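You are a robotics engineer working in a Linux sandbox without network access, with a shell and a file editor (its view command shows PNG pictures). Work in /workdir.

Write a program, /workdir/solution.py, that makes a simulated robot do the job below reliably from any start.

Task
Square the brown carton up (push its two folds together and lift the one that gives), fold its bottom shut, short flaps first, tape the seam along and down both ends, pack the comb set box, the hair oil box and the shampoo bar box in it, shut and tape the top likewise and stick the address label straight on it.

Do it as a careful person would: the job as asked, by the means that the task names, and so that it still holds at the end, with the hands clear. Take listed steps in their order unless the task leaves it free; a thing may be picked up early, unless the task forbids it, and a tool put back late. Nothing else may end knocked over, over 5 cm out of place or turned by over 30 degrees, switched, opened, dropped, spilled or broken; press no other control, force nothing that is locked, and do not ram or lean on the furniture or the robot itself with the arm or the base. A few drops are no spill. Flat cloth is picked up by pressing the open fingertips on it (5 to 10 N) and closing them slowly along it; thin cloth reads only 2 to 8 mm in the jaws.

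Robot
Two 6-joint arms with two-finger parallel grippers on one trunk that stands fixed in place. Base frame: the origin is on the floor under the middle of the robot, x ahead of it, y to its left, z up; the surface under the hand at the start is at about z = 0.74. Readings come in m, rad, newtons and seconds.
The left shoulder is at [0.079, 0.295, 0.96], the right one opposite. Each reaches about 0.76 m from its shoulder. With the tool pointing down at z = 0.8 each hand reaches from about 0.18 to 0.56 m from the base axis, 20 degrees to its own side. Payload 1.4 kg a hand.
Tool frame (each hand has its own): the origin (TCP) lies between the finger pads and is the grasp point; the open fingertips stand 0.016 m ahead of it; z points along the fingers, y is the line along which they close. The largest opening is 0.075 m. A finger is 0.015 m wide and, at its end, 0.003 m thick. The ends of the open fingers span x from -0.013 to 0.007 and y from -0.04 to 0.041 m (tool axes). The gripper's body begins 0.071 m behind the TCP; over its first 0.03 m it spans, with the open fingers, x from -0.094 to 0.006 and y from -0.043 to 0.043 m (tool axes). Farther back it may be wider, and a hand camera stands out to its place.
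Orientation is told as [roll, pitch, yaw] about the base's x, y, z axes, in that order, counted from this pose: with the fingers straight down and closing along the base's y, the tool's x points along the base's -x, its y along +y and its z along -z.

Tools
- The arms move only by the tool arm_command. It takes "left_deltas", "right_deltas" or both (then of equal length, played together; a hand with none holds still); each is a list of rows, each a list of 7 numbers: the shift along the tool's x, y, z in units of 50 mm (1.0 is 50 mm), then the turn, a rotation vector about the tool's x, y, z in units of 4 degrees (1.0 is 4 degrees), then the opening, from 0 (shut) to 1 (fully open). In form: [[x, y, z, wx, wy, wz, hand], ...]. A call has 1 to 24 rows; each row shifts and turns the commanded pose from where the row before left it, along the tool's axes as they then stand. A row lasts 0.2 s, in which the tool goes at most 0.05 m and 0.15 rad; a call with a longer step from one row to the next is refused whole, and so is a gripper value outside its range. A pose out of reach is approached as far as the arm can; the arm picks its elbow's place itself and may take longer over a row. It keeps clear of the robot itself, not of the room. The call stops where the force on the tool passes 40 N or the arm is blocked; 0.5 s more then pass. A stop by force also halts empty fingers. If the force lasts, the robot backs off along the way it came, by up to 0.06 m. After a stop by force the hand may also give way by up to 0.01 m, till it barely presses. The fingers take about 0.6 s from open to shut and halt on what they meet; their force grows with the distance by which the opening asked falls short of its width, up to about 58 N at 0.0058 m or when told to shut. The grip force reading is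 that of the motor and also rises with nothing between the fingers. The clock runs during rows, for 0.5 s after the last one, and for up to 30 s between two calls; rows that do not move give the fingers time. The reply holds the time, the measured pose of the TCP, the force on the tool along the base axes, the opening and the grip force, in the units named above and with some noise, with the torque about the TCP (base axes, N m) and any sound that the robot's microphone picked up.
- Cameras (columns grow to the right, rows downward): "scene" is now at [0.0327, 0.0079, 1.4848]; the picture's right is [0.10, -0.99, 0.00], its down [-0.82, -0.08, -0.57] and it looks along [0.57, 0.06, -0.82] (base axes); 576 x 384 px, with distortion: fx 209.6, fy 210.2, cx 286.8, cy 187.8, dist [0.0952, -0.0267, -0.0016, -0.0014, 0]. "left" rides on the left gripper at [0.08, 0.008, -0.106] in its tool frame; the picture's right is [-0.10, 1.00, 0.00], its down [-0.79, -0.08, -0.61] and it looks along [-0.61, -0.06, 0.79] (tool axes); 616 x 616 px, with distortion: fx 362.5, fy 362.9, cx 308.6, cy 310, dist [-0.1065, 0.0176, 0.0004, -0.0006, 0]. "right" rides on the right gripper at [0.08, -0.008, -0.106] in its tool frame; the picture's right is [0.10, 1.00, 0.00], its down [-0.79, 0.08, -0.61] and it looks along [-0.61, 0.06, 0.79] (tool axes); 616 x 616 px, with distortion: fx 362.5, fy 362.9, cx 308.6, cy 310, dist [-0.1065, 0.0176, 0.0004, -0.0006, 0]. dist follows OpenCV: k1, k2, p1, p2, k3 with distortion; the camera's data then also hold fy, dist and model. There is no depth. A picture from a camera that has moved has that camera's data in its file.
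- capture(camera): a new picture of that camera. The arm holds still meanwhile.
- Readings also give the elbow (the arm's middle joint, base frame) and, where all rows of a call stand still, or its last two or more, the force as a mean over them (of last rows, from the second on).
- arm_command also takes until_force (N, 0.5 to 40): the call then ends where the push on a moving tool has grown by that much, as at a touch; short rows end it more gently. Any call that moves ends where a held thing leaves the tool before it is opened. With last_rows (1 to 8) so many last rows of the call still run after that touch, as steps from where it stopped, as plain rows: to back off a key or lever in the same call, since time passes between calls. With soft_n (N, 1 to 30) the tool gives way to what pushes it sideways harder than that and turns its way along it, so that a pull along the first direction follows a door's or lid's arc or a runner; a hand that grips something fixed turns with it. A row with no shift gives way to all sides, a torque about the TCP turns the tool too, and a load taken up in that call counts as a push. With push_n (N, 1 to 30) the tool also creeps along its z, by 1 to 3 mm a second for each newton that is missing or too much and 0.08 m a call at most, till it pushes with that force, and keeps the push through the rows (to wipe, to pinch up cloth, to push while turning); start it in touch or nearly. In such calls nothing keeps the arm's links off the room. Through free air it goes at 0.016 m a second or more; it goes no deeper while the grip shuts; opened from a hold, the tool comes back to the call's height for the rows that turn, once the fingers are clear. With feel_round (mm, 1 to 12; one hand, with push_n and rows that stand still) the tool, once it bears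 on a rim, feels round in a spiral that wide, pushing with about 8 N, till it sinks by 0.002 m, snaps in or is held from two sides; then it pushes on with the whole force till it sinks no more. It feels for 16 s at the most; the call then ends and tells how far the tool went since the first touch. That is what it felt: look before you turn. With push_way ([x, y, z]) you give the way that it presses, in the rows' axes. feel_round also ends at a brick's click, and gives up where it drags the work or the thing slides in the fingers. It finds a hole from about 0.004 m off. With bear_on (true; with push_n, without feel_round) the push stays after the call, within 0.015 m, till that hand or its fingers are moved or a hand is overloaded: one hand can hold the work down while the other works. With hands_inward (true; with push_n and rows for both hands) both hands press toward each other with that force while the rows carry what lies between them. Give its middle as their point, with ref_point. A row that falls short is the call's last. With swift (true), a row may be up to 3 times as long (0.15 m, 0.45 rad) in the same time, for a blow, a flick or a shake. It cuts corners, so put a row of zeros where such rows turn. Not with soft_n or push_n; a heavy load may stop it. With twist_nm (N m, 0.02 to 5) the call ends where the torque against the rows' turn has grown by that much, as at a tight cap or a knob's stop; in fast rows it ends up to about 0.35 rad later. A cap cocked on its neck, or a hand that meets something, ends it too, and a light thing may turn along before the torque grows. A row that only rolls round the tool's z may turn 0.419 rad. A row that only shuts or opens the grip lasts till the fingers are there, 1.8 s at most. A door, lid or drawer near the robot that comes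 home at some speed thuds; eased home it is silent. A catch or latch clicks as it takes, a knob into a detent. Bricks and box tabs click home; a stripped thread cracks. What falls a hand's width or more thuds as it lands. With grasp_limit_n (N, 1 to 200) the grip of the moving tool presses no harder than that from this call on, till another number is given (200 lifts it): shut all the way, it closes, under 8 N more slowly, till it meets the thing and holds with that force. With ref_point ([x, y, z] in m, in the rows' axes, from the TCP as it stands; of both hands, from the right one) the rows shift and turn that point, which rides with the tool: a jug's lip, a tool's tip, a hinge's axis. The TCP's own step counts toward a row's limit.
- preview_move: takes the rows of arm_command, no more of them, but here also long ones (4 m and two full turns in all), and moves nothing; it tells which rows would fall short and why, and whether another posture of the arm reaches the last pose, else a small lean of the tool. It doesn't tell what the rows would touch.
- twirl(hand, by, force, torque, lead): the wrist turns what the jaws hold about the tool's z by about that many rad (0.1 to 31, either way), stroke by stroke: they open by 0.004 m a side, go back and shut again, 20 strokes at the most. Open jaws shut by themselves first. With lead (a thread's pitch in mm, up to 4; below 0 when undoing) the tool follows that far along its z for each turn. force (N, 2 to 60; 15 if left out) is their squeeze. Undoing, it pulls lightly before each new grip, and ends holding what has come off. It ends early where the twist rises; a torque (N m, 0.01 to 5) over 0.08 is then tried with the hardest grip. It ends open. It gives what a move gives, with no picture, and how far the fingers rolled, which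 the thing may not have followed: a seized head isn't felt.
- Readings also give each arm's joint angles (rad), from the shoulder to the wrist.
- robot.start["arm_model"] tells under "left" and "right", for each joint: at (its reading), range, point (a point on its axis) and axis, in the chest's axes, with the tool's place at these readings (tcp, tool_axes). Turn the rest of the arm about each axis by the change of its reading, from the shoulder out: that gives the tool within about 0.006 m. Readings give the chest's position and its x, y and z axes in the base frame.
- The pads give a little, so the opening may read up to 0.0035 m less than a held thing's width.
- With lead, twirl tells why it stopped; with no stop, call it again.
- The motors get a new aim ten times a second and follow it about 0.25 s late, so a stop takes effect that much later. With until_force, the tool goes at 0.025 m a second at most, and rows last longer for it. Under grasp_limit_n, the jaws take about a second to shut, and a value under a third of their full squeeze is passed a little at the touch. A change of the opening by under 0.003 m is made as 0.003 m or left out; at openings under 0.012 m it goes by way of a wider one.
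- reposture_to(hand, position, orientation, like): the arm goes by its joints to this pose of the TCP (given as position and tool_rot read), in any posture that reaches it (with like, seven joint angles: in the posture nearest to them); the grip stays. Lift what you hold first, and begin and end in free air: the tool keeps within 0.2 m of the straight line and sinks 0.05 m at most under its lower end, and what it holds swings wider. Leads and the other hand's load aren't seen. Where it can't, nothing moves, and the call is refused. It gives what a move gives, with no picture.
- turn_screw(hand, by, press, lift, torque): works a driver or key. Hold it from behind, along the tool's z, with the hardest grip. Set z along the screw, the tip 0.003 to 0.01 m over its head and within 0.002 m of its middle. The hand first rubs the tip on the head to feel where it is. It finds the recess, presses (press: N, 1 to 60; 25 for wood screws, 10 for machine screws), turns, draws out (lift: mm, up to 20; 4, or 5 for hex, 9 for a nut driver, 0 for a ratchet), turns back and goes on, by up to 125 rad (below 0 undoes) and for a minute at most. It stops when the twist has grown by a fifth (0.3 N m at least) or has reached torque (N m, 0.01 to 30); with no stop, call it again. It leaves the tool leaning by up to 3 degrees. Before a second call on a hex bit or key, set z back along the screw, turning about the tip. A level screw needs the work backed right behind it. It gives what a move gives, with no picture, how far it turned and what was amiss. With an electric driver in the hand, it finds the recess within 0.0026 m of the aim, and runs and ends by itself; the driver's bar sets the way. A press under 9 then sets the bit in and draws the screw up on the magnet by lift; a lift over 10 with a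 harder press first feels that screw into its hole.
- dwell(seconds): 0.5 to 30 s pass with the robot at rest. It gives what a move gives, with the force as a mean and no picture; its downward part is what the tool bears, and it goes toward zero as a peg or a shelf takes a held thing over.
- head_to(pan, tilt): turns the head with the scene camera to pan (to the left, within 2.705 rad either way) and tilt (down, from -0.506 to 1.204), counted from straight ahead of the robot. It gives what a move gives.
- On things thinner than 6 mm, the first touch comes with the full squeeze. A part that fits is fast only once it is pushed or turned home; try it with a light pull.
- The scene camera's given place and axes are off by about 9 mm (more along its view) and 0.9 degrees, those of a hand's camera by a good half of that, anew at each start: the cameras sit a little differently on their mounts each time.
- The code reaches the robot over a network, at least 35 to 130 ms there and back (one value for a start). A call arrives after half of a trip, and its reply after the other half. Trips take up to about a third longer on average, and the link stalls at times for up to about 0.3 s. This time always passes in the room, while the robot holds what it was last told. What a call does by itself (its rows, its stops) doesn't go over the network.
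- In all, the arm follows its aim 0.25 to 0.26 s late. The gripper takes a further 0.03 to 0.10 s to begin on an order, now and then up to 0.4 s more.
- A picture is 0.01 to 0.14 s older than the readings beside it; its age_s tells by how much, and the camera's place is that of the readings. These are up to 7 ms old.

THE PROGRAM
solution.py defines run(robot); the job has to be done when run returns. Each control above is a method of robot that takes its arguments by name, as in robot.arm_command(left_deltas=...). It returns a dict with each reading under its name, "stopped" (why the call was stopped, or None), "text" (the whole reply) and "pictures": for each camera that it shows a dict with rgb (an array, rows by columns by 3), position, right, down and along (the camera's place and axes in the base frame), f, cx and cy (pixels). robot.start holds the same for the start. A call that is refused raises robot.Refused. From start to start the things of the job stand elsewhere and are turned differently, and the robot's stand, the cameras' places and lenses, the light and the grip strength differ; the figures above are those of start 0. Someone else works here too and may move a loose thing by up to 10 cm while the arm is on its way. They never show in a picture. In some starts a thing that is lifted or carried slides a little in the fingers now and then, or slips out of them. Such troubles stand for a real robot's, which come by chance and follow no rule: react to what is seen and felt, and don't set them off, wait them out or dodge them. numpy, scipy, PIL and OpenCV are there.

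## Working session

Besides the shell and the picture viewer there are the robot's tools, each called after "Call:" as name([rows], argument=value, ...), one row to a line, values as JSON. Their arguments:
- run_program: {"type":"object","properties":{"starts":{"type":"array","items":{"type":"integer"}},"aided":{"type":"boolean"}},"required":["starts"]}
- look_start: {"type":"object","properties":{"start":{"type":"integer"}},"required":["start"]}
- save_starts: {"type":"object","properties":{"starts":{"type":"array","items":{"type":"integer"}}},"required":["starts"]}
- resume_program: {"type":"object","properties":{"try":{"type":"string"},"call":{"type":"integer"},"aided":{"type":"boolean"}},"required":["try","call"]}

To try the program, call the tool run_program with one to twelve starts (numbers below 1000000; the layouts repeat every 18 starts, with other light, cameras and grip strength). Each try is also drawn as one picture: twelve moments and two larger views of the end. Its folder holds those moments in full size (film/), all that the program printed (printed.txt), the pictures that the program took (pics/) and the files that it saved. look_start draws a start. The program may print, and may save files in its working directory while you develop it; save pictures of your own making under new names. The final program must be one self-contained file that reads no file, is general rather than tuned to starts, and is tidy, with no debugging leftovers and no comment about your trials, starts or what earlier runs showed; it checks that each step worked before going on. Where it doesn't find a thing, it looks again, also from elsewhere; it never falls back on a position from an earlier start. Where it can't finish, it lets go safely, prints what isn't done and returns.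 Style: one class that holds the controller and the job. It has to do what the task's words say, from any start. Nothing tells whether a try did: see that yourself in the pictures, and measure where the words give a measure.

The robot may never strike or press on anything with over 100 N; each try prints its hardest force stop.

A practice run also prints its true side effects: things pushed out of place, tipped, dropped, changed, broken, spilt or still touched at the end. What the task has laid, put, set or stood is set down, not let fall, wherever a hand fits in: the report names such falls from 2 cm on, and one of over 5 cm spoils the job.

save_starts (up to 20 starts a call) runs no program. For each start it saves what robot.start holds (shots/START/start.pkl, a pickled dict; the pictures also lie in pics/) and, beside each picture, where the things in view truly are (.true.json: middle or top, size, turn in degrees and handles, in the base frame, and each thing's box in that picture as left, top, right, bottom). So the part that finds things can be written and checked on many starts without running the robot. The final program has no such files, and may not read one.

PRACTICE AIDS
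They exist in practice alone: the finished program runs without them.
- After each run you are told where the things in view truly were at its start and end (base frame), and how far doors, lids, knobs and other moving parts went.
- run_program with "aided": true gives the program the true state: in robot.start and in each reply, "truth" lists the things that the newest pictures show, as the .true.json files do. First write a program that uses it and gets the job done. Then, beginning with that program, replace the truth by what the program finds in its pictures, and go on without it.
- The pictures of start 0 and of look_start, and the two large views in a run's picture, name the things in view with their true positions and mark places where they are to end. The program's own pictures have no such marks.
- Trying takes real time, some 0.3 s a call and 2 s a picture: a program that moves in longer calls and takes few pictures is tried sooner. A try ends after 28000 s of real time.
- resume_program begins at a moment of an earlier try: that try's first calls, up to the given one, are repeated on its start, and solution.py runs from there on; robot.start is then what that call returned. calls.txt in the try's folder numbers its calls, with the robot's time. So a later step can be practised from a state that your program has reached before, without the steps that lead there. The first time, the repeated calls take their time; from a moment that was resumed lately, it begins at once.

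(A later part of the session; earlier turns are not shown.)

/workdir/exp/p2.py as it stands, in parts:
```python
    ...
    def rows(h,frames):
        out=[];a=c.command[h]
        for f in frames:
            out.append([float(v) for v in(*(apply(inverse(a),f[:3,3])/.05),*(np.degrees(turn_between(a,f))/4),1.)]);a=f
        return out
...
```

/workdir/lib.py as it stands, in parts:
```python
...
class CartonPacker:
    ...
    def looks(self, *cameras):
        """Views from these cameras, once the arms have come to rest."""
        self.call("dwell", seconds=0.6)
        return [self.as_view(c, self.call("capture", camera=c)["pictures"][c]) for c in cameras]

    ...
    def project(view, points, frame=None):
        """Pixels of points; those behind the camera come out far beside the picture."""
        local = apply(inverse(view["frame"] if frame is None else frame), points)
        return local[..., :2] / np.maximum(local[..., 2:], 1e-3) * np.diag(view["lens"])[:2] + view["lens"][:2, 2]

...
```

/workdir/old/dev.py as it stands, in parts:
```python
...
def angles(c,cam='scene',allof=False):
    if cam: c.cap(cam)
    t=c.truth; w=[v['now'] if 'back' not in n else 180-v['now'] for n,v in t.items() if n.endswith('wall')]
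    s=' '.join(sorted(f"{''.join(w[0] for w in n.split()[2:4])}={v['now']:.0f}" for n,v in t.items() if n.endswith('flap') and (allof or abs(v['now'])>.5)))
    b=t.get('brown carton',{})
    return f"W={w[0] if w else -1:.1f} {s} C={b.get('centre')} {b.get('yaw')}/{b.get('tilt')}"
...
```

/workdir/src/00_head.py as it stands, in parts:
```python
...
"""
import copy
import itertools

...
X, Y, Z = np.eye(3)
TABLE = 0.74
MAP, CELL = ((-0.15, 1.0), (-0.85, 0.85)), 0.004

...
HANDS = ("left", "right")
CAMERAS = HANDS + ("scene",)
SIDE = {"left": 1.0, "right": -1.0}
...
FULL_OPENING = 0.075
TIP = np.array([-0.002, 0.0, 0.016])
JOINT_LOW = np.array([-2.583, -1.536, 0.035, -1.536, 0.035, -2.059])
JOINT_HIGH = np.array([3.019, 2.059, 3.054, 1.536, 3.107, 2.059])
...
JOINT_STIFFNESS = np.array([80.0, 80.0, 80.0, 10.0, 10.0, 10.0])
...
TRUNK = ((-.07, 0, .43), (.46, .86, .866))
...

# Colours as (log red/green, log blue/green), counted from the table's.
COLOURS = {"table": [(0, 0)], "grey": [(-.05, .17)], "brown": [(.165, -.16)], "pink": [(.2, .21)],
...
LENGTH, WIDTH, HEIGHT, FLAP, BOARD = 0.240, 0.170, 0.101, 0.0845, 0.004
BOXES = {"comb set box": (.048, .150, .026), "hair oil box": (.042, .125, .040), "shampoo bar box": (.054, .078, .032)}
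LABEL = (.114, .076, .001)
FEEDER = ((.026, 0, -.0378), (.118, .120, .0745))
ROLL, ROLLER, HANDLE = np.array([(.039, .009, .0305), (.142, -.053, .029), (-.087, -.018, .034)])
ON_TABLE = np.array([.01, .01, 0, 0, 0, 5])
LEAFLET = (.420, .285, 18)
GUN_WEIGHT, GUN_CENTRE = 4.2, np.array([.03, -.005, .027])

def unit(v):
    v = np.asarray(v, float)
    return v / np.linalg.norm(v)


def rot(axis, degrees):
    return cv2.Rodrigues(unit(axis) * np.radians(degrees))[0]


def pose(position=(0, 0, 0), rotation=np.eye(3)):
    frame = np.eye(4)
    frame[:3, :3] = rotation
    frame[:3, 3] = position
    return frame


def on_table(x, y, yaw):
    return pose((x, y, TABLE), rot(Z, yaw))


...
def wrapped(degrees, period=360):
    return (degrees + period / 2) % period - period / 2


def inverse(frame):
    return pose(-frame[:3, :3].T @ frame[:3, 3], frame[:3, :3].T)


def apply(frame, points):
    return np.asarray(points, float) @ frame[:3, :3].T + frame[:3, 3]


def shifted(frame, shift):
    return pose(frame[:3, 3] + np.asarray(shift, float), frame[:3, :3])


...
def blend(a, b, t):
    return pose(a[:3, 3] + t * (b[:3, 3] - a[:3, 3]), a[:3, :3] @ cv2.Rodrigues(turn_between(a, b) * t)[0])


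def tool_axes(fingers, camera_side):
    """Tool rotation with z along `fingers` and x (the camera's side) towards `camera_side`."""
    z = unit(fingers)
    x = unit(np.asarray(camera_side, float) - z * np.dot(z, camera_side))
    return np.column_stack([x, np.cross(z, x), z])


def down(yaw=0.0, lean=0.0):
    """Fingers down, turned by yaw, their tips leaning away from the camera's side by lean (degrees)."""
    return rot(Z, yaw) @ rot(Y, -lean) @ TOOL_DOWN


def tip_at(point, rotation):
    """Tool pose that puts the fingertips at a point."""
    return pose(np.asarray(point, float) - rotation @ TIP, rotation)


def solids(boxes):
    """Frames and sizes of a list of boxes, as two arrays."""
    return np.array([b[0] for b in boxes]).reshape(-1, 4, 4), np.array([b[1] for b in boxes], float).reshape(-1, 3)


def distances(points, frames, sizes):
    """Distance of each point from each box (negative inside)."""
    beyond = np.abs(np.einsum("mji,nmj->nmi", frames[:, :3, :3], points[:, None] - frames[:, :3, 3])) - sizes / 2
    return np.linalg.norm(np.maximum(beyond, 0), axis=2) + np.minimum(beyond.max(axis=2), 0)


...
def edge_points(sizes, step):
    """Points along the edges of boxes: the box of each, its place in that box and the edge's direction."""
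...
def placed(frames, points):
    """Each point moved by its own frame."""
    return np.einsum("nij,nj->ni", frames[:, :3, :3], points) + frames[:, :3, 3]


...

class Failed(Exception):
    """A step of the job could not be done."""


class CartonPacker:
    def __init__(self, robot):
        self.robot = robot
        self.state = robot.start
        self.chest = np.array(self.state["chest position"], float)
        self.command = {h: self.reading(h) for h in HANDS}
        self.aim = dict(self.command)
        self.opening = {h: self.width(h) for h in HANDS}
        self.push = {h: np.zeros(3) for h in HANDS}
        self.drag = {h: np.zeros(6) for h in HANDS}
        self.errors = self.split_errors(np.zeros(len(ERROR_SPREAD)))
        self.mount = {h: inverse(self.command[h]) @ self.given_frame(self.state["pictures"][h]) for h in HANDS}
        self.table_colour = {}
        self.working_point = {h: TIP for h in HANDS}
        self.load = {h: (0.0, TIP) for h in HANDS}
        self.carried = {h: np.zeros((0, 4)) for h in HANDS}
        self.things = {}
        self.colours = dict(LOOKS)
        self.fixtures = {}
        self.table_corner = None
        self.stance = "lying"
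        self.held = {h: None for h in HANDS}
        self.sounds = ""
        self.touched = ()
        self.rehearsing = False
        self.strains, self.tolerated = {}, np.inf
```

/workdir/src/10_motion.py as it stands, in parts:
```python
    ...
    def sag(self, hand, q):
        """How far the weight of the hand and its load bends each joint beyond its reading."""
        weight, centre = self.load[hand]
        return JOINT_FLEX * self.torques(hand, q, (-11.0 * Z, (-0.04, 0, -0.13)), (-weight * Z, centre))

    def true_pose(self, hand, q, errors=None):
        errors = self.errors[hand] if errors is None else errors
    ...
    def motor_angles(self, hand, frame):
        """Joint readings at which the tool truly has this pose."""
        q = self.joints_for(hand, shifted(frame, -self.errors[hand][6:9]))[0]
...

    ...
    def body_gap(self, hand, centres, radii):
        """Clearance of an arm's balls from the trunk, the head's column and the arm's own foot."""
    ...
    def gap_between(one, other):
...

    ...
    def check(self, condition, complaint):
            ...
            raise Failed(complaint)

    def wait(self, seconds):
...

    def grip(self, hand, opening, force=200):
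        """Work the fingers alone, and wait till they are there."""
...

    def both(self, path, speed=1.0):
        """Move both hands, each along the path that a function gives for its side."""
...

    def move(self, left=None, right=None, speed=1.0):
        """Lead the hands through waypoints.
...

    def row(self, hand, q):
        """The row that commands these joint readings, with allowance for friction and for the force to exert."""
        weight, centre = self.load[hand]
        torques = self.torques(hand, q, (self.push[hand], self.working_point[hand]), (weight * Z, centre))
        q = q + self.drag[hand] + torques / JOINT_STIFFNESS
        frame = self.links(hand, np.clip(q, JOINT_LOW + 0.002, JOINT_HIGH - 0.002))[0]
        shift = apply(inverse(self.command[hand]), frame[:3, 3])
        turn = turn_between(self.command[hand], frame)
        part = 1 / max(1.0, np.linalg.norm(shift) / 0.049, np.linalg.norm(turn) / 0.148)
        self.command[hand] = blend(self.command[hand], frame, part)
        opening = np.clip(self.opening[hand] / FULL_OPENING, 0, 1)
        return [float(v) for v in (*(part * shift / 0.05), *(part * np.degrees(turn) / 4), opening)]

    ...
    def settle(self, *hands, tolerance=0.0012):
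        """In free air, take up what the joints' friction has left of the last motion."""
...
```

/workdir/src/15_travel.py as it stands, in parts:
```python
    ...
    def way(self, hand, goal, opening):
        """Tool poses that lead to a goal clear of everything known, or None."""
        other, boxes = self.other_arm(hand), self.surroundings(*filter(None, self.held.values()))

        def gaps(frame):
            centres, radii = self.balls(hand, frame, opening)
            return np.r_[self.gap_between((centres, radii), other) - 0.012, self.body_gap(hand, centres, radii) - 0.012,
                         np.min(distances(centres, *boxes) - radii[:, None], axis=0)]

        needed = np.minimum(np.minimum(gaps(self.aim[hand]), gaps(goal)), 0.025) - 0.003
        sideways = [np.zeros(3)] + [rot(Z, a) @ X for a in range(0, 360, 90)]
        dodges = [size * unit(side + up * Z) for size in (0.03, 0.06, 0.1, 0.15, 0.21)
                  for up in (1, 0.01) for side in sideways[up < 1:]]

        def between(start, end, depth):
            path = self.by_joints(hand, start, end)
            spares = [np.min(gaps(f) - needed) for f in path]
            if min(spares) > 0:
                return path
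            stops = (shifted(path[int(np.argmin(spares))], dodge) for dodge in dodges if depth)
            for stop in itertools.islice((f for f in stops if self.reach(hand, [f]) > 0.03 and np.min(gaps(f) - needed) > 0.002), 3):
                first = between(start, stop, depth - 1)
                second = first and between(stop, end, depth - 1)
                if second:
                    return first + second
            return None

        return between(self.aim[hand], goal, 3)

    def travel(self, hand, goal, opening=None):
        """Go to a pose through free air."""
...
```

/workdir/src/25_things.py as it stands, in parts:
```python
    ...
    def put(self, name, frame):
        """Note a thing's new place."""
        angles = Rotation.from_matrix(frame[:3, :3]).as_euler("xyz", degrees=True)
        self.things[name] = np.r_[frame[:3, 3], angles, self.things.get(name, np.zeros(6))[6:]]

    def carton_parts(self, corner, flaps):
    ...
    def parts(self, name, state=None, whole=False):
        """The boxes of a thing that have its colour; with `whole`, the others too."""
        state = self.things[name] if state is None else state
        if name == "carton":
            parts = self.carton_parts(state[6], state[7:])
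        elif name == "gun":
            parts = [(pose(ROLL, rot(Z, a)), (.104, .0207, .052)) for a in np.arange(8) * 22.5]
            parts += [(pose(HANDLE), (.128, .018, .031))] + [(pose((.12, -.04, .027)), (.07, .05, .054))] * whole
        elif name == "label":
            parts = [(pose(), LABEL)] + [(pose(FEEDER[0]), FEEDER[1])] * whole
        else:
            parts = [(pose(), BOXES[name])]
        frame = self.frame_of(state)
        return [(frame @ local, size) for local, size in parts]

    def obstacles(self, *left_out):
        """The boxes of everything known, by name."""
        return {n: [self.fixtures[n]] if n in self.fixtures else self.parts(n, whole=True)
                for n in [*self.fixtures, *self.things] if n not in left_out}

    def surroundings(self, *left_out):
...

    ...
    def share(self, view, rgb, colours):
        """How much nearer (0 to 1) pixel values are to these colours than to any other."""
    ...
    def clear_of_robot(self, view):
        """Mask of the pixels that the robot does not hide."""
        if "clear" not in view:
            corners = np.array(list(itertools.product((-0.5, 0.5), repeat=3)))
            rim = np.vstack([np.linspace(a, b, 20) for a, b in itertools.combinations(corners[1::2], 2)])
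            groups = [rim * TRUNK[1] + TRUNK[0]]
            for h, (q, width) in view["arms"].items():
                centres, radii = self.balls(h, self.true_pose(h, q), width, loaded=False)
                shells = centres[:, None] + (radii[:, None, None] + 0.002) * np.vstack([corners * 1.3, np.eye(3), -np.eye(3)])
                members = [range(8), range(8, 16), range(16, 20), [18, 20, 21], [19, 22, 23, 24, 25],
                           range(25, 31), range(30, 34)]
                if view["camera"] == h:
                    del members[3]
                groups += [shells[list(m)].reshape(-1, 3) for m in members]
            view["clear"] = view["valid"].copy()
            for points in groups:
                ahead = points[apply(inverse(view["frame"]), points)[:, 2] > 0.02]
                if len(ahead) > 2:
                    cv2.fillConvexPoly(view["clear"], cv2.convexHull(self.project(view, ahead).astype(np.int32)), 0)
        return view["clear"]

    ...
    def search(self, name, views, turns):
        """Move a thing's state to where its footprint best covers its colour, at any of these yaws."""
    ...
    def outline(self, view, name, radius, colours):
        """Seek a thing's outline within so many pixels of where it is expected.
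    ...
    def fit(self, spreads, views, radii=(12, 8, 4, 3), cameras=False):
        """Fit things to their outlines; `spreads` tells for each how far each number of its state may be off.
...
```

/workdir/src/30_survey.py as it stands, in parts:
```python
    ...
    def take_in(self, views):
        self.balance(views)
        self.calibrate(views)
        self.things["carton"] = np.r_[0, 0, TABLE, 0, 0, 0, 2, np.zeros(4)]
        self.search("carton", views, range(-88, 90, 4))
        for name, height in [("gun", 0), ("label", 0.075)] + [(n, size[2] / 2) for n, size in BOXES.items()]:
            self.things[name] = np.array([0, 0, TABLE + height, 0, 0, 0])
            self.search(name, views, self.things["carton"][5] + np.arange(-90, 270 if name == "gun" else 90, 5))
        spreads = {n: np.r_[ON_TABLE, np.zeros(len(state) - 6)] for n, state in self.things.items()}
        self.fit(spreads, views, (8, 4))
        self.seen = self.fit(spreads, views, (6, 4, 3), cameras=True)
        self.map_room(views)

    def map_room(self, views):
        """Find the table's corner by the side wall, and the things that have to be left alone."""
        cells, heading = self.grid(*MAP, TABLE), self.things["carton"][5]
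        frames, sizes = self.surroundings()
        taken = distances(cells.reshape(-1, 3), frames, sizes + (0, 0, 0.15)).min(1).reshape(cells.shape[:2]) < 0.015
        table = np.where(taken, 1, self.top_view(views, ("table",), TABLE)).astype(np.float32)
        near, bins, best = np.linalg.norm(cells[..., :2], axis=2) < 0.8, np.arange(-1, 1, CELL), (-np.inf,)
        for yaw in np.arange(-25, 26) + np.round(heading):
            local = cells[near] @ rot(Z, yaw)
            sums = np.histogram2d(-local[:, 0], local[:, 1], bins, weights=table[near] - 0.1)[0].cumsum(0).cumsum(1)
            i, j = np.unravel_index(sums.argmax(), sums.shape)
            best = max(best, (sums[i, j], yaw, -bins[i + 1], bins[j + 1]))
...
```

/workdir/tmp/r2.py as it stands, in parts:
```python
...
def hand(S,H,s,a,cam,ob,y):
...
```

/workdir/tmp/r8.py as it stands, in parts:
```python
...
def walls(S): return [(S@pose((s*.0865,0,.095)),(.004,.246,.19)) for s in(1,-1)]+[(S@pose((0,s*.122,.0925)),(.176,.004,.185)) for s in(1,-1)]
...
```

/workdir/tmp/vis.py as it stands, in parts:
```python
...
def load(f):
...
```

```bash
cd /workdir && python3 - <<'E'
p='src/00_head.py';s=open(p).read()
s=s.replace('''def solids(boxes):''','''def touch(frame, point, rotation, force=(0, 0, 0), finger=0):
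    """Waypoint with the fingertips at a point of a frame, exerting a force; finger ±1 means one open finger's tip."""
    return frame @ tip_at(point, rotation) @ pose(-0.0385 * finger * Y), frame[:3, :3] @ force


def solids(boxes):''')
s=s.replace('''class Failed(Exception):''','''def minimise(cost, start, low, high, enough=-np.inf, finest=0.03):
    """Pattern search within bounds; cost(x, best) may give up as soon as it is past the best so far."""
    chance, x, best, stride = np.random.default_rng(0), start, cost(start, np.inf), 0.32
    while stride > finest and best > enough:
        before, axes = best, np.eye(len(x))
        for way in np.vstack([axes, -axes, chance.normal(size=(2 * len(x), len(x))) / 2]):
            trial = np.clip(x + stride * (high - low) * way, low, high)
            value = cost(trial, best) if best > enough and np.any(trial != x) else best
            if value < best:
                x, best = trial, value
        if before - best < 0.02 * abs(before) + 0.01:
            stride /= 2
    return x, best


class Failed(Exception):''')
s=s.replace('''ON_TABLE = np''','''GUN_BALLS = np.array([(x, y, z, .013) for x, y in ((.142, -.053), (.125, -.03)) for z in (.012, .042)]
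                     + [(.038 + .03 * np.cos(a), .008 + .03 * np.sin(a), .027, .028) for a in np.arange(6) * np.pi / 3]
                     + [(x, -.018, .029, .016) for x in (-.05, -.08, -.11, -.14)])
ON_TABLE = np''')
s=s.replace('''        self.held = {h: None for h in HANDS}
''','''        self.held = {h: None for h in HANDS}
        self.grasp = {h: np.eye(4) for h in HANDS}
''')
open(p,'w').write(s)
p='src/15_travel.py';s=open(p).read()
s=s.replace("self.surroundings(*filter(None, self.held.values()))","self.surroundings()");open(p,'w').write(s)
p='src/25_things.py';s=open(p).read()
s=s.replace('''        """The boxes of everything known, by name."""''','''        """The boxes of everything known that no hand holds, by name."""''')
s=s.replace('''if n not in left_out}''','''if n not in (*left_out, *self.held.values())}''')
s=s.replace('''        self.things[name] = np.r_[frame[:3, 3], angles, self.things.get(name, np.zeros(6))[6:]]
''','''        self.things[name] = np.r_[frame[:3, 3], angles, self.things[name][6:]]

    def bend(self, **angles):
        """Note new angles of the carton's corners and flaps."""
        self.things["carton"] = self.things["carton"].copy()
        for name, angle in angles.items():
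            self.things["carton"][ANGLES[name]] = angle

    def angle(self, name):
        return self.things["carton"][ANGLES[name]]

    def rim(self, frame=None):
        """The frame in the middle of the standing carton's upper rim."""
        frame = self.place("carton") if frame is None else frame
        return frame @ pose((HEIGHT + (0.0025 if self.stance == "upright" else FLAP + 0.001)) * Z)
''')
s=s.replace('''            parts = [(pose(), LABEL)] + [(pose(FEEDER[0]), FEEDER[1])] * whole
''','''            parts = [(pose(), LABEL)]
''')
open(p,'w').write(s)
p='src/00_head.py';s=open(p).read()
s=s.replace('''BOXES = {''','''ANGLES = {"corner": 6, "near": 7, "left": 8, "far": 9, "right": 10}
BOXES = {''');open(p,'w').write(s)
p='src/30_survey.py';s=open(p).read()
s=s.replace('''        self.fit(spreads, views, (8, 4))
''','''        self.fit(spreads, views, (8, 4))
        self.note_feeder()
''').replace('''        self.map_room(views)

''','''        self.note_feeder()
        self.map_room(views)

    def note_feeder(self):
        self.fixtures["feeder"] = self.place("label") @ pose(FEEDER[0]), FEEDER[1]

''',1);open(p,'w').write(s)
E
cat > src/35_look.py <<'E'

    # ------------------------------------------------------------------ keeping track of things

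    def lookout(self, hand, target, post=0):
        """A pose high beside the work from which a hand's camera sees a point."""
        wrist = np.array(LOOKOUTS[post]) * (1, SIDE[hand], 1)
        rotation = tool_axes(target - wrist + 0.07 * Z, -Z - 0.5 * X) @ rot(Y, 18)
        return pose(wrist + rotation @ (0.044, 0, 0.1663), rotation)

    def withdraw(self, target, post=0):
        """Take the free hands away to where they look at a point."""
        for h in sorted(HANDS, key=lambda h: -self.aim[h][2, 3]):
            if not self.held[h]:
                self.travel(h, self.lookout(h, target, post), FULL_OPENING)

    def centre(self, name):
        return solids(self.parts(name))[0][:, :3, 3].mean(0)

    def spreads(self, name):
        """How far each number of a thing's state may be off."""
        if name in self.held.values():
            return np.array([0.006] * 3 + [4.0] * 3)
        if name != "carton":
            return ON_TABLE
        flat = self.stance == "lying"
        return np.r_[ON_TABLE, 8 if flat else 2, [0 if flat else 12] * 4]

    def rough_fit(self, name, views):
        """Shift, turn and bend a thing till it best covers its colour in the views."""
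        evidence = [(2.0 * (self.share(v, v["rgb"][::2, ::2], self.colours[name]) > 0.5) - 1) * self.clear_of_robot(v)[::2, ::2]
                    for v in views]
        start, spreads = self.things[name], self.spreads(name)
        free = np.flatnonzero(spreads)

        def state(x):
            return start + spreads * (x @ np.eye(len(start))[free])

        def cost(x, _):
            frames, sizes = solids(self.parts(name, state(x)))
            corners = np.array([apply(f, CORNERS * s) for f, s in zip(frames, sizes)])
            covered = 0
            for view, colour in zip(views, evidence):
                mask = np.zeros(colour.shape, np.uint8)
                for pixels in self.project(view, corners):
                    cv2.fillConvexPoly(mask, cv2.convexHull(np.clip(pixels * 8, -8e4, 8e4).astype(np.int32)), 1, shift=4)
                covered += colour[mask > 0].sum()
            return 3 * np.sum(np.abs(x)) - covered

        span = np.full(len(free), 5.0)
        self.things[name] = state(minimise(cost, 0 * span, -span, span, finest=0.015)[0])

    def locate(self, name, views):
        """Correct a thing's state from views; returns the part of its outline that was found."""
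        self.rough_fit(name, views)
        agreement, count = self.fit({name: self.spreads(name)}, views, (6, 4, 3))[name]
        return agreement * min(1, count / 25)

    def observe(self, name):
        """Look at a thing and correct its state; if it is not where it was expected, search the table for it."""
        expected, views = self.things[name], []
        for post in range(len(LOOKOUTS)):
            self.things[name] = expected
            self.withdraw(self.centre(name), post)
            if self.rehearsing:
                return
            views += self.looks(*CAMERAS)
            found = [(self.locate(name, views), self.things[name])]
            if found[0][0] < 0.6:
                self.things[name] = expected
                self.search(name, views, expected[5] + np.arange(-88, 272 if name == "gun" else 92, 4))
                found.append((self.locate(name, views) - 0.03, self.things[name]))
            agreement, self.things[name] = max(found, key=lambda f: f[0])
            if agreement > 0.5 - 0.08 * post:
                return
        self.things[name] = expected
        raise Failed(f"the {name} is not to be found")

    def glance(self, name):
        """With the hands about to touch a thing, make sure that it still stands where it was seen."""
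        if self.rehearsing:
            return
        views, before = self.looks(*CAMERAS), self.things[name]
        in_sight = sum(self.outline(v, name, 4, self.colours[name])[0] for v in views)
        agreement = self.locate(name, views)
        change = np.abs(self.things[name] - before)
        if in_sight > 25 and (agreement < 0.2 or np.hypot(*change[:2]) > 0.012 or change[5] > 8):
            raise Failed(f"the {name} has been moved")
        if name == "carton" or agreement < 0.45:
            self.things[name] = before
E
cat > src/38_plan.py <<'E'

    # ------------------------------------------------------------------ rehearsal

    def strain(self, what, margin, comfort):
        """Count a margin that is less than comfortable: 1 where nothing is left of it."""
        self.strains[what] = max(self.strains.get(what, 0), max(0, 1 - margin / comfort) ** 2)
        if sum(self.strains.values()) > self.tolerated:
            raise Failed("the step is too strained")

    def judge(self, rows):
        """Go through rows in thought, minding the joints' limits and the gaps around the arms."""
        for h, listed in rows.items():
            self.strain((h, "reach"), self.reach(h, [frame for _, _, frame in listed]), 0.1)
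        passed = {h: [] for h in rows}
        for row in zip(*rows.values()):
            for h, (self.opening[h], self.push[h], self.aim[h]) in zip(rows, row):
                if self.push[h].any():
                    q = self.pushing(h, self.motor_angles(h, self.aim[h]))
                    self.strain((h, "reach"), min(np.min(q - JOINT_LOW), np.min(JOINT_HIGH - q)) + 0.05, 0.1)
            arms = {h: self.balls(h, self.aim[h], self.opening[h]) for h in HANDS}
            self.strain("arms", self.gap_between(*arms.values()) - 0.01, 0.015)
            for h in rows:
                self.strain((h, "body"), self.body_gap(h, *arms[h]) - 0.01, 0.015)
                passed[h].append(np.column_stack(arms[h]))
        for name, boxes in self.obstacles().items():
            for h in rows:
                balls = np.array(passed[h])
                if name in self.touched:
                    balls = balls[:, -12:]
                elif name == "table":
                    balls = balls[:, np.r_[2:8, 10:22, -12:0]]
                balls = balls.reshape(-1, 4)
                self.strain((h, name), np.min(distances(balls[:, :3], *solids(boxes)) - balls[:, 3:]), 0.008)

    def sweep(self, name, *places):
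        """Note that a thing passes through these places; in a rehearsal, mind what it would meet there."""
        if not self.rehearsing:
            return
        frames, sizes = solids(self.parts(name, whole=True))
        part, local, _ = edge_points(sizes, 0.05)
        local = apply(inverse(self.place(name)), placed(frames[part], local))
        points = np.vstack([apply(place, local) for place in places])
        for other, boxes in {**self.obstacles(name, "table"), "trunk": [(pose(TRUNK[0]), TRUNK[1])]}.items():
            self.strain((name, other), distances(points, *solids(boxes)).min(), 0.015)
        resting = points[points[:, 2] < TABLE + 0.012]
        self.strain((name, "table"), apply(inverse(self.table_corner), resting)[:, 0].min(initial=1) + 0.03, 0.03)

    def rehearse(self, step, values, tolerated=np.inf):
        """How much a step would strain; the rehearsal is given up past what is tolerated."""
        before = {n: getattr(self, n) for n in CHANGING}
        self.__dict__.update({n: copy.copy(value) for n, value in before.items()})
        self.rehearsing, self.strains, self.tolerated = True, {}, tolerated
        with contextlib.suppress(Failed):
            step(**values)
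        self.__dict__.update(before, rehearsing=False)
        return sum(self.strains.values())

    def plan(self, step, **settings):
        """The least strain of a step and the values for it; each setting is given as (preferred, lowest, highest)."""
        preferred, low, high = np.array(list(settings.values()), float).reshape(-1, 3).T

        def cost(x, best):
            fee = np.sum(((x - preferred) / (high - low)) ** 2)
            return fee + (self.rehearse(step, dict(zip(settings, x)), best - fee) if fee < best else 0)

        values = dict(zip(settings, minimise(cost, preferred, low, high, enough=0.05)[0]))
        return self.rehearse(step, values), values

    def do(self, step, **settings):
        """Do a step with the values that strain least."""
        strain, values = self.plan(step, **settings)
        self.check(strain < MOST_STRAIN, "there is no room for it")
        step(**values)

    @staticmethod
    def around(x, y, yaw, span=1.0):
        """Settings for a place on the table."""
        return {name: (value, value - span * reach, value + span * reach)
                for name, value, reach in (("x", x, 0.15), ("y", y, 0.15), ("yaw", yaw, 45))}

    def station(self, step, start, **settings):
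        """The least strain of a step and the carton's best place for it, sought from a place (x, y, yaw)."""
        def there(x, y, yaw, **values):
            self.put("carton", on_table(x, y, yaw))
            self.sweep("carton", self.place("carton"))
            step(**values)

        strain, values = self.plan(there, **self.around(*start), **settings)
        return strain, (values["x"], values["y"], values["yaw"])

    def work(self, step, start, **settings):
        """Do a step on the carton, after sliding it to a better place if it stands badly for it."""
        for _ in range(2):
            strain = self.plan(step, **settings)[0]
            if strain < 0.7:
                break
            least, place = self.station(step, start, **settings)
            if least > strain - 0.5:
                break
            self.slide(*place)
            self.observe("carton")
        self.do(step, **settings)
E
cat > src/40_square.py <<'E'

    # ------------------------------------------------------------------ moving the carton

    def slide(self, *place):
        if self.stance == "lying" and self.angle("corner") < 20:
            self.do(self.slide_flat, **self.around(*place, 0.1), along=(0, -0.09, 0.09), tilt=(14, 10, 30), lean=(10, -20, 35))
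        else:
            self.do(self.slide_standing, **self.around(*place, 0.1), left=(0, -40, 60), right=(45, -40, 60))

    def slide_flat(self, x, y, yaw, along, tilt, lean):
        """Push the flat carton's two folds together and, so held, slide it to another place."""
        start, goal = self.place("carton"), on_table(x, y, yaw)
        places = [blend(start, goal, t) for t in (0.25, 0.5, 0.75, 1)]

        def fold(side, frame, gap=0.0, height=0.0025, force=0.0):
            point = (along, side * (LENGTH / 2 + 0.003 + gap) - WIDTH * (side < 0), height)
            return touch(frame, point, rot(X, -side * tilt) @ down(0, lean), -side * force * Y, finger=side)

        self.touched = ("carton",)
        self.sweep("carton", *places)
        for h in HANDS:
            self.travel(h, fold(SIDE[h], start, 0.008, 0.07)[0], FULL_OPENING)
        self.glance("carton")
        self.both(lambda s: fold(s, start, 0.008, 0.02))
        self.settle(*HANDS)
        self.both(lambda s: [fold(s, start, 0.007), fold(s, start), fold(s, start, force=5)], 0.3)
        self.put("carton", goal)
        self.both(lambda s: [fold(s, place, force=5) for place in places], 0.4)
        self.both(lambda s: [fold(s, goal), fold(s, goal, 0.007, 0.005), fold(s, goal, 0.008, 0.06)], 0.6)

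    @staticmethod
    def end_wall(side, frame, x, z, gap, force, lean, lift=0.0):
        """Waypoint with closed fingertips at one of the carton's end walls."""
        rotation = rot(Y, -lean) @ (rot(X, -45) @ down(-12) if side > 0 else rot(X, 34) @ down(-26))
        return touch(frame, (x, side * (LENGTH / 2 + 0.0035 + gap), z), rotation, (0, -side * force, lift))

    def clamp(self, wall):
        """Close in on the carton from both ends; wall(side, gap, force) gives the waypoints."""
        self.touched = ("carton",)
        for h in HANDS:
            self.travel(h, wall(SIDE[h], 0.035, 0)[0], 0.0)
        self.glance("carton")
        self.both(lambda s: wall(s, 0.015, 0))
        self.settle(*HANDS)
        self.both(lambda s: wall(s, 0.002, 0), 0.3)
        self.both(lambda s: wall(s, 0.002, CLAMP), 0.5)

    def slide_standing(self, x, y, yaw, left, right):
        """Hold the carton between two fingertips and slide it to another place."""
        start, goal, height = self.place("carton"), on_table(x, y, yaw), self.rim()[2, 3] - TABLE - 0.03
        places = [blend(start, goal, t) for t in (0.25, 0.5, 0.75, 1)]

        def wall(side, gap, force, frame=start, up=0.0):
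            return self.end_wall(side, frame, 0, height + up, gap, force, left if side > 0 else right)

        self.sweep("carton", *places)
        self.clamp(wall)
        self.put("carton", goal)
        self.both(lambda s: [wall(s, 0.002, CLAMP, place, 0.003) for place in places]
                  + [wall(s, 0.002, CLAMP, goal), wall(s, 0.002, 0, goal)], 0.5)
        self.both(lambda s: wall(s, 0.035, 0, goal))

    # ------------------------------------------------------------------ squaring up

    def pin(self, x, y, z, pitch, swing, force=0.0):
        """Waypoint with closed fingertips at the lying carton's near end."""
        return touch(self.place("carton"), (x, y, z), tool_axes(rot(Z, -swing) @ rot(Y, pitch) @ X, Y), -force * Z)

    def lift_fold(self, height, along, tilt, lean, pitch, swing):
        """Pin the lower layer by its lip, push the right fold towards the left one and lift it."""
        def lip(x, z, force=0.0):
            return self.pin(x, -0.02, z, pitch, swing, force)

        def fold(angle, radius=0.157, up=0.0):
            point = (along, -LENGTH / 2, up) + rot(X, -angle) @ (-radius * Y)
            return touch(self.place("carton"), point, rot(X, tilt) @ down(0, lean), finger=-1)

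        self.touched = ("carton",)
        self.travel("left", lip(-0.15, 0.04)[0], 0.0)
        self.travel("right", fold(0, 0.18, 0.07)[0], FULL_OPENING)
        self.glance("carton")
        self.move(lip(-0.15, height), fold(0, 0.18, 0.02))
        self.settle(*HANDS)
        self.move(left=[lip(-0.131, height), lip(-0.131, 0.005, 8)], speed=0.25)
        self.move(right=[fold(0, 0.179, 0.004), fold(0, 0.164, 0.004)], speed=0.25)
        self.move(right=[fold(a) for a in (5, 12, 25, 45, 60, 75, 90, 100)], speed=0.4)
        self.bend(corner=100)
        self.sweep("carton", self.place("carton"))
        self.wait(5)
        self.bend(corner=42)
        self.move(right=[fold(85), fold(65), fold(45), fold(35, 0.17), fold(35, 0.2, 0.04)], speed=0.7)
        self.move(left=[lip(-0.14, 0.018), lip(-0.16, 0.04)])

    def overfold(self, to, along, tilt, lean, pitch, swing):
        """Pin the carton inside and hold its walls well past square, so that they spring back to square."""
        start = self.angle("corner")

        def inside(x, z, force=0.0):
            return self.pin(x, 0.03 if start > 40 else -0.02, z, pitch, swing, force)

        def wall(angle, off=0.005):
            point = (along, -LENGTH / 2, 0) + rot(X, -angle) @ (0, -0.145, -off)
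            return touch(self.place("carton"), point, rot(X, tilt) @ down(0, lean))

        self.touched = ("carton",)
        self.travel("left", inside(-0.165, 0.035)[0], 0.0)
        self.travel("right", shifted(wall(start)[0], self.place("carton")[:3, :3] @ (0, -0.045, 0.01)), 0.0)
        self.glance("carton")
        self.move(left=inside(-0.11, 0.016), speed=0.6)
        self.move(left=inside(-0.11, 0.006, 9), speed=0.4)
        self.move(right=[wall(a) for a in np.linspace(start, to, 7)], speed=0.5)
        self.bend(corner=to)
        self.sweep("carton", self.place("carton"))
        self.wait(15)
        self.bend(corner=SPRING * to)
        self.move(right=[wall(a) for a in np.linspace(to, SPRING * to - 18, 5)], speed=0.5)
        self.move(left=[inside(-0.12, 0.02), inside(-0.17, 0.04)])

    # ------------------------------------------------------------------ turning the carton

    def stand_up(self, x, y, yaw, swing):
        """Take the lying carton by its uppermost bottom flap and stand it on its top flaps."""
        start, goal = self.place("carton") @ pose(0.135 * X), on_table(x, y, yaw) @ pose(-0.0865 * X)
        stages = [(start, 16, 0), (start, 30, 0.02), (goal, 50, 0.02), (goal, 70, 0.015)]

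        def flap(foot, turn, slope, back=0.0, up=0.0):
            hinge = foot @ pose(rot(Y, turn) @ (-0.185, 0, 0.1715) + up * Z, rot(Y, slope))
            return hinge @ pose(-(0.062 + back) * X, rot(Y, -90) @ down(90) @ rot(Y, -swing))

        self.touched = ("carton",)
        self.sweep("carton", *[foot @ pose(up * Z, rot(Y, turn)) @ pose(-0.135 * X) for foot, turn, up in stages + [(goal, 90, 0)]])
        self.travel("right", flap(start, 0, 16, 0.05), FULL_OPENING)
        self.glance("carton")
        self.settle("right")
        self.move(right=flap(start, 0, 16), speed=0.5)
        self.settle("right")
        self.grip("right", 0.0, 30)
        self.stance = "upside down"
        self.put("carton", on_table(x, y, yaw))
        self.move(right=[flap(foot, turn, turn, up=up) for foot, turn, up in stages], speed=0.6)
        self.move(right=[(flap(goal, 70, 70), -2 * Z), flap(goal, 80, 72), flap(goal, 90, 74), 0 * Z], speed=0.4)
        self.grip("right", 0.05)
        self.move(right=[flap(goal, 90, 68, 0.015), flap(goal, 90, 55, 0.02, 0.05), flap(goal, 90, 50, 0.02, 0.08)])

    def turn_over(self, x, y, yaw):
        """Hold the carton between two fingertips, near its closed end, and roll it away onto that end."""
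        start, goal, height = self.place("carton"), on_table(x, y, yaw), self.rim()[2, 3] - TABLE
        held = np.array([-0.066, 0, 0.164])
        stages = [(10, .05, 0), (20, .01, 0), (32, -.03, 0), (42, -.03, 1), (52, -.03, 1), (62, -.03, 1), (72, -.03, 0),
                  (81, -.03, 0), (90, -.03, 0), (90.1, .01, 0), (91, .01, 1.5), (100, .01, 1.5), (110, .01, 1.5),
                  (120, .01, 1.5), (130, .01, 1.5), (140, 0, 0), (150, -.02, 0), (165, -.05, 0), (180, -.0865, 0)]

        def rolled(turn, pivot):
            return pose(pivot * X, rot(Y, turn)) @ pose((-0.0865, 0, -height * (turn > 90)))

        def wall(side, gap, force, frame=start, point=held, turn=0, press=0):
            lean = 0 if side > 0 else np.interp(turn, (90, 180), (50, 15))
            return self.end_wall(side, frame, point[0], point[2], gap, force, lean, -press)

        turning, end = [blend(start, goal, t) for t in (0.25, 0.5, 0.75, 1)], apply(rolled(180, -0.0865), held)
        self.sweep("carton", *turning, *[goal @ rolled(turn, pivot) for turn, pivot, _ in stages[::2]])
        self.clamp(wall)
        self.stance = "upright"
        self.put("carton", goal)
        self.bend(near=0, left=0, far=0, right=0)
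        self.both(lambda s: [wall(s, 0.002, CLAMP, place, held + 0.004 * Z) for place in turning], 0.5)
        self.both(lambda s: [wall(s, 0.002, CLAMP, goal, apply(rolled(turn, pivot), held), turn, press)
                             for turn, pivot, press in stages] + [wall(s, 0.002, 0, goal, end, 180)], 0.5)
        self.both(lambda s: wall(s, 0.03, 0, goal, end + 0.01 * Z, 180))
E
cat > src/45_flaps.py <<'E'

    # ------------------------------------------------------------------ folding the flaps

    def short_flap(self, side, angle, force=0.0, radius=0.065, off=0.005, x=0.0):
        """Waypoint with closed fingertips on the outside of a short flap."""
        swing = rot(X, side * angle)
        point = (x, side * 0.122, -0.003) + swing @ (0, side * off, radius)
        rotation = rot(Y, -np.interp(angle, (0, 90), (22, 12))) @ down(-90 * side, np.interp(angle, (90, 156), (35, 16)))
        return touch(self.rim(), point, rotation, swing @ (-side * force * Y))

    def fold_short_flaps(self):
        """Push both short flaps deep into the carton, so that they spring back to level.

        Where packed things stop the right one, the right hand stays to hold it down till the near flap lies on it.
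        """
        packed = self.stance == "upright"
        start = {SIDE[h]: np.clip(self.angle(h) - 10, 0, 60) for h in HANDS}
        deepest = {1: 156, -1: 118 if packed else 156}

        def leave(side):
            return [self.short_flap(side, a) for a in (135, 120, 105, 90, 70, 50)] + [self.short_flap(side, 0, 0, 0.11, 0.03)]

        self.touched = ("carton",)
        for h in HANDS:
            self.travel(h, self.short_flap(SIDE[h], 0, 0, 0.11, 0.04)[0], 0.0)
        self.glance("carton")
        self.both(lambda s: self.short_flap(s, start[s], off=0.02))
        self.settle(*HANDS)
        self.both(lambda s: [self.short_flap(s, start[s])] + [self.short_flap(s, np.clip(a, start[s], deepest[s]), 4)
                                                               for a in np.linspace(15, 156, 11)], 0.6)
        self.wait(8)
        self.bend(left=96, right=92 if packed else 96)
        self.move(leave(1), [self.short_flap(-1, 105, 2), self.short_flap(-1, 98, 2, x=0.03)] if packed else leave(-1))

    def fold_long_flap(self, name, tilt):
        """Pinch a long flap at its left corner and bend it down."""
        side, start = (1 if name == "near" else -1), self.angle(name)

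        def pinch(angle, back=0.0):
            hinge = self.rim() @ pose(-side * 0.0865 * X, rot(Y, side * angle))
            return hinge @ pose((0, 0.106, 0.064), rot(X, -tilt) @ down(-90)) @ pose(-back * Z)

        self.touched = ("carton",)
        self.travel("left", pinch(start, 0.05), 0.05)
        self.settle("left")
        self.move(left=pinch(start), speed=0.6)
        self.settle("left")
        self.move(left=0.015)
        self.grip("left", 0.0, 30)
        self.move(left=[-3.5 * Z] + [pinch(a) for a in np.linspace(start, 80, 6)[1:]], speed=0.6)
        self.wait(5)
        self.bend(**{name: 45})
        self.move(left=[pinch(60), (pinch(46), 0 * Z)])
        self.grip("left", 0.03)
        self.move(left=pinch(46, 0.06))

    def shut_short_and_near(self, tilt):
        """Fold the short flaps of the packed carton and bend the near flap over them."""
        self.fold_short_flaps()
        self.fold_long_flap("near", tilt)
        self.move(right=[(shifted(self.aim["right"], 0.01 * Z), 0 * Z), shifted(self.aim["right"], (0, -0.02, 0.1))], speed=0.6)

    def shut_far(self, tilt):
        """Bend the far flap down while the right hand presses the near one flat."""
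        start = self.angle("near")

        def press(angle, force=0.0, off=0.0):
            point = (-0.0865, -0.07, 0) + rot(Y, angle) @ (-0.003 - off, 0, 0.055)
            return touch(self.rim(), point, rot(Y, -15) @ down(90, 15), rot(Y, angle) @ (force * X))

        self.touched = ("carton",)
        self.travel("right", shifted(press(start, off=0.015)[0], 0.05 * Z), 0.0)
        self.glance("carton")
        self.move(right=press(start, off=0.012))
        self.move(right=[press(a, f) for a, f in zip(np.linspace(start, 90, 5), (0, 2, 4, 5, 6))], speed=0.5)
        self.fold_long_flap("far", tilt)
        self.move(right=[press(90), press(70), press(44), press(44, off=0.02), shifted(press(44, off=0.02)[0], 0.04 * Z)], speed=0.6)
E
cat > src/50_tape.py <<'E'

    # ------------------------------------------------------------------ taking and setting down

    def hold(self, hand, name):
        """Note that a hand holds a thing, as both now stand; with None, that it holds nothing."""
        self.held[hand], self.load[hand], self.working_point[hand] = name, (0.0, TIP), TIP
        self.carried[hand] = np.zeros((0, 4))
        if name:
            self.grasp[hand] = grasp = inverse(self.aim[hand]) @ self.place(name)
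            if name == "gun":
                balls = GUN_BALLS
                self.load[hand], self.working_point[hand] = (GUN_WEIGHT, apply(grasp, GUN_CENTRE)), apply(grasp, ROLLER)
            else:
                points = edge_points(solids(self.parts(name))[1], 0.04)[1]
                balls = np.column_stack([points, np.full(len(points), 0.001)])
            self.carried[hand] = np.column_stack([apply(grasp, balls[:, :3]), balls[:, 3]])

    def bringing(self, hand, place):
        """The tool pose that has what the hand holds at a place."""
        return place @ inverse(self.grasp[hand])

    def take_gun(self, yaw, lean):
        """Grip the lying gun by its handle, with the camera towards its end (yaw 0) or its head (yaw 180)."""
        def handle(up=0.0):
            return self.place("gun") @ pose((-0.06, -0.018, 0.022 + up), down(yaw, lean))

        self.touched = ("gun",)
        self.travel("right", handle(0.06), 0.055)
        self.glance("gun")
        self.move(right=handle(0.045))
        self.settle("right")
        self.move(right=handle(), speed=0.5)
        self.settle("right")
        self.move(right=0.03)
        self.grip("right", 0.0)
        self.check(0.012 < self.width("right") < 0.028, "the gun's handle is not in the fingers")
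        self.hold("right", "gun")
        self.move(right=[handle(0.025), handle(0.06)], speed=0.4)

    def lay_gun(self, x, y, yaw):
        """Lay the gun down on its side."""
        place = on_table(x, y, yaw)
        goal = self.bringing("right", place)
        self.touched = ("gun",)
        self.sweep("gun", place)
        self.travel("right", shifted(goal, 0.06 * Z))
        self.move(right=shifted(goal, 0.025 * Z), speed=0.7)
        self.settle("right", tolerance=0.003)
        self.move(right=shifted(goal, 0.002 * Z), speed=0.3)
        self.hold("right", None)
        self.put("gun", place)
        self.move(right=goal, speed=0.3)
        self.grip("right", 0.05)
        self.move(right=shifted(goal, 0.08 * Z))

    def turn_gun(self, x, y, yaw, lean):
        """Lay the gun down where the hand can grip it the other way round."""
        self.take_gun(0, lean)
        self.lay_gun(x, y, yaw)
        if self.rehearsing:
            self.take_gun(180, -15)

    # ------------------------------------------------------------------ taping

    def tape_seam(self):
        """Roll the tape up the right end, along the seam and down the left end, and cut it; the left hand holds."""
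        rim, roll, hold = self.rim(), 6.5, 12.0

        def gun(y, z, slope, along=0.0, up=0.0):
            rotation = np.column_stack([-Z, -Y, -X]) @ rot(Z, 98 - slope)
            return self.bringing("right", rim @ pose((0, y, z) - rotation @ ROLLER, rotation)), rim[:3, :3] @ (0, along, up)

        def on_seam(z, force=0.0, against=0.0):
            return touch(rim, (0, 0.075, 0.003 + z), down(-90, 27), (0, against, -force))

        def beside(z, force=0.0, against=0.0):
            return touch(rim, (0.062, 0.01, 0.002 + z), rot((-0.64, 0.77, 0), 47) @ down(-60), (0, against, -force))

        self.touched = ("carton",)
        self.travel("left", on_seam(0.085)[0], FULL_OPENING)
        self.glance("carton")
        self.move(left=on_seam(0.06))
        self.settle("left")
        self.move(left=[on_seam(0.04, 3), on_seam(0.02, 7), (*on_seam(0, hold), 0.06)], speed=0.5)
        self.travel("right", gun(-0.17, 0.03, 90)[0])
        self.move(right=gun(-0.15, -0.05, 90))
        self.settle("right")
        self.sounds = ""
        self.move(right=gun(-0.135, -0.05, 90), speed=0.2)
        self.move(on_seam(0, hold, -0.65 * roll), gun(-0.135, -0.05, 90, roll), 0.5)
        self.move(right=gun(-0.135, -0.004, 90, roll), speed=0.2)
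        self.move(on_seam(0, hold), gun(-0.135, -0.004, 90, 0.5), 0.5)
        self.move(right=[gun(-0.134, 0.014, 88), gun(-0.116, 0.018, 86)], speed=0.4)
        self.move(right=[gun(-0.116, 0.013, 86, 0, -roll), gun(-0.045, 0.013, 87, 1, -roll)], speed=0.3)
        self.bend(near=90, far=90, left=92, right=92)
        self.move(left=[on_seam(0), shifted(on_seam(0.03)[0], 0.01 * rim[:3, 1]), (*beside(0.025), 0.0), beside(0.01)])
        self.move(left=beside(0), speed=0.3)
        self.move(left=beside(0, hold))
        self.move(right=[gun(0.03, 0.013, 58, 1, -roll), gun(0.112, 0.013, 44, 1, -roll)], speed=0.3)
        self.move(right=[gun(0.116, 0.013, 43), gun(0.137, 0.012, 42), gun(0.14, -0.018, 41), gun(0.135, -0.018, 41)], speed=0.4)
        self.move(beside(0, hold, 0.55 * roll), gun(0.135, -0.018, 41, -roll, -1), 0.5)
        self.move(right=gun(0.135, -0.055, 41, -roll, -1), speed=0.2)
        self.sounds = ""
        for slope in (56, 62, 68):
            self.move(right=gun(0.123 + max(0.012, -0.0275 * np.cos(np.radians(slope + 63))), -0.055, slope, -4), speed=0.3)
            if "snap" in self.sounds:
                break
        self.move(beside(0, hold), gun(0.141, -0.05, slope), 0.5)
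        self.move(right=[gun(0.16, -0.05, slope), gun(0.16, 0.05, slope)])
        self.move(left=[beside(0), beside(0.025)])
E
cat > src/55_pack.py <<'E'

    # ------------------------------------------------------------------ packing

    def box_frame(self, name):
        """A frame on a box's top, with y along it and x away from the robot."""
        width, _, height = BOXES[name]
        x, y, _, _, _, yaw = self.things[name]
        return on_table(x, y, wrapped(yaw, 180)) @ pose(height * Z), width

    def draw_box(self, name, by, pitch):
        """Hook the fingertips behind a box and draw it out from under the label."""
        def hook(x, z, force=(0, 0, 0)):
            top, width = self.box_frame(name)
            return touch(top, (width / 2 + x, 0, z), rot(Y, pitch) @ tool_axes(X, Y), force)

        self.touched = (name, "label", "feeder")
        self.travel("left", hook(-0.025, 0.025)[0], 0.0)
        self.glance(name)
        self.settle("left")
        self.move(left=[hook(0.008, 0.004), hook(0.013, -0.004), -3 * Z, hook(0.013 - by, -0.004, (-2, 0, -3)), 0 * Z], speed=0.3)
        self.move(left=hook(-by, 0.02))
        self.put(name, shifted(self.place(name), -(by - 0.005) * self.box_frame(name)[0][:3, 0]))
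        self.sweep(name, self.place(name))

    def take_box(self, name, along, lean):
        """Grip a box lightly across its width and lift it."""
        width, _, height = BOXES[name]

        def top(up):
            return touch(self.box_frame(name)[0], (0, along, up), down(-90, lean))[0]

        self.touched = (name,)
        self.travel("left", top(0.04), width + 0.012)
        self.glance(name)
        self.move(left=top(0.012), speed=0.7)
        self.settle("left")
        self.move(left=top(-DEPTH[name]), speed=0.5)
        self.settle("left")
        self.move(left=width + 0.006)
        self.grip("left", 0.0, 9)
        self.check(abs(self.width("left") - width) < 0.007, f"the {name} is not in the fingers")
        self.opening["left"] = width * self.rehearsing
        self.hold("left", name)
        self.move(left=top(0.05), speed=0.6)

    def stow_box(self, name):
        """Lower a box to the carton's floor and, unless it is the last, push it to a long wall."""
        carton, (width, _, height), side = self.place("carton"), BOXES[name], WALL[name]
        x, y, floor = 0.012 * side - 0.002 * (side == 0), -0.032, 0.008

        def box(up, x=x):
            lean = np.interp(up, (0.06, 0.19), (3 + 250 * x, 16))
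            turn = rot(Z, 0 if self.grasp["left"][0, 1] > 0 else 180)
            return self.bringing("left", carton @ pose((x, y, floor + up), rot(Y, -lean)) @ pose(height / 2 * Z, turn))

        def tips(x, z):
            return touch(carton, (x, y, floor + z), rot(Y, -5 - 250 * x) @ down(-90, 16))

        self.touched = ("carton",)
        self.travel("left", box(0.21))
        self.settle("left")
        self.move(left=[box(0.16), box(0.11), box(0.06), box(0.04)], speed=0.7)
        self.move(left=box(0.002), speed=0.3)
        self.check(self.width("left") > width - 0.007, f"the {name} has left the fingers")
        self.grip("left", width + 0.007)
        self.hold("left", None)
        self.put(name, carton @ pose((side * (0.082 - width / 2), y, floor + height / 2)))
        self.move(left=box(DEPTH[name] + 0.012), speed=0.6)
        if side:
            behind = x - side * (width / 2 + 0.014)
            self.move(left=[0.0, tips(behind, height + 0.012), tips(behind, 0.012)], speed=0.6)
            self.move(left=tips(side * (0.079 - width), 0.012), speed=0.4)
            self.move(left=[tips(side * 0.015, 0.015), tips(0, 0.07)], speed=0.7)
        self.move(left=[box(0.06, 0), box(0.13, 0), box(0.2, 0)])

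    # ------------------------------------------------------------------ labelling

    def take_label(self, pitch, swing):
        """Pinch the label's free end and peel it off the feeder."""
        def pinch(x, z=0.0):
            return touch(self.place("label"), (x, 0, z), rot(Z, swing) @ rot(Y, pitch) @ tool_axes(X, Y))[0]

        self.touched = ("label", "feeder")
        self.travel("left", pinch(-0.075, 0.008), 0.03)
        self.glance("label")
        self.settle("left")
        self.move(left=pinch(-0.043), speed=0.3)
        self.settle("left")
        self.move(left=0.012)
        self.grip("left", 0.0)
        self.hold("left", "label")
        self.move(left=[pinch(-0.043, 0.008), pinch(-0.04, 0.025), pinch(-0.04, 0.06), pinch(-0.06, 0.1)], speed=0.4)

    def lay_label(self):
        """Lay the label along the seam, half over the tape, and dab it on with the other hand."""
        rim = self.rim()

        def end(y, z, tip):
            return self.bringing("left", rim @ pose((0.035, y, 0.002 + z), rot(Z, -90) @ rot(Y, tip)) @ pose(0.043 * X))

        def dab(y, z=0.0, force=0.0):
            return touch(rim, (0.035, y, 0.002 + z), down(40, 20), -force * Z)

        self.touched = ("carton", "label")
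        self.travel("left", end(0.035, 0.075, 0))
        self.settle("left")
        self.move(left=[end(0.03, 0.05, 0), end(0.036, 0.03, 2), end(0.041, 0.012, 5), end(0.043, 0.004, 7)], speed=0.3)
        leaving = [end(0.05, 0.004, 7), end(0.07, 0.004, 7), end(0.1, 0.02, 7)]
        self.hold("left", None)
        self.put("label", rim @ pose((0.035, 0, 0.004), rot(Z, -90)))
        self.travel("right", dab(-0.045, 0.03)[0], 0.0)
        for y in (-0.045, -0.02):
            self.move(right=[dab(y, 0.01), dab(y), dab(y, 0, 5), dab(y, 0, 5), dab(y), dab(y, 0.01)], speed=0.5)
        self.move(right=[dab(-0.01, 0.01), dab(-0.01), dab(-0.01, 0, 5)], speed=0.5)
        self.move(left=[0.012] + leaving, speed=0.2)
        self.travel("left", self.lookout("left", rim[:3, 3]), FULL_OPENING)
        self.move(right=[dab(-0.01), dab(-0.01, 0.012)], speed=0.5)
        for y in (0.02, 0.045):
            self.move(right=[dab(y, 0.012), dab(y), dab(y, 0, 5), dab(y, 0, 5), dab(y), dab(y, 0.012)], speed=0.5)
        self.move(right=dab(0.045, 0.04))
E
python3 - <<'E'
p='/workdir/src/00_head.py';s=open(p).read()
s=s.replace("import copy\n","import contextlib\nimport copy\n")
s=s.replace('''TABLE = 0.74
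''','''CORNERS = np.array(list(itertools.product((-0.5, 0.5), repeat=3)))
TABLE = 0.74
''')
s=s.replace('''# Colours as''','''# Places of the left wrist (the right one's are mirrored) from which the hands watch the work.
LOOKOUTS = ((0.20, 0.31, 1.22), (0.33, 0.22, 1.27), (0.30, 0.36, 1.12))

# Colours as''')
s=s.replace('''

def unit(v):''','''
# The job. A crease springs back to a part of the angle at which it was held; boxes go to the far wall (1), the near
# wall (-1) or between the two; the fingertips reach so deep below a box's top.
SPRING, CLAMP = 0.675, 5.0
WALL = {"comb set box": 1, "hair oil box": -1, "shampoo bar box": 0}
DEPTH = {"comb set box": 0.017, "hair oil box": 0.017, "shampoo bar box": 0.012}
MOST_STRAIN = 8.0
CHANGING = ("aim", "opening", "push", "load", "carried", "working_point", "held", "grasp", "things", "stance", "touched")


def unit(v):''',1)
open(p,'w').write(s)
p='/workdir/src/25_things.py';s=open(p).read()
s=s.replace('''            corners = np.array(list(itertools.product((-0.5, 0.5), repeat=3)))
''','').replace("combinations(corners[1::2]","combinations(CORNERS[1::2]").replace("[corners * 1.3","[CORNERS * 1.3")
open(p,'w').write(s)
p='/workdir/src/10_motion.py';s=open(p).read()
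s=s.replace('''        weight, centre = self.load[hand]
        torques = self.torques(hand, q, (self.push[hand], self.working_point[hand]), (weight * Z, centre))
        q = q + self.drag[hand] + torques / JOINT_STIFFNESS
''','''        q = self.pushing(hand, q) + self.drag[hand]
''').replace('''    def row(self, hand, q):''','''    def pushing(self, hand, q):
        """The joint angles to command, for the soft joints to bear the load and exert the force at these."""
        weight, centre = self.load[hand]
        return q + self.torques(hand, q, (self.push[hand], self.working_point[hand]), (weight * Z, centre)) / JOINT_STIFFNESS

    def row(self, hand, q):''')
open(p,'w').write(s)
E
```

```text
(no output)
```

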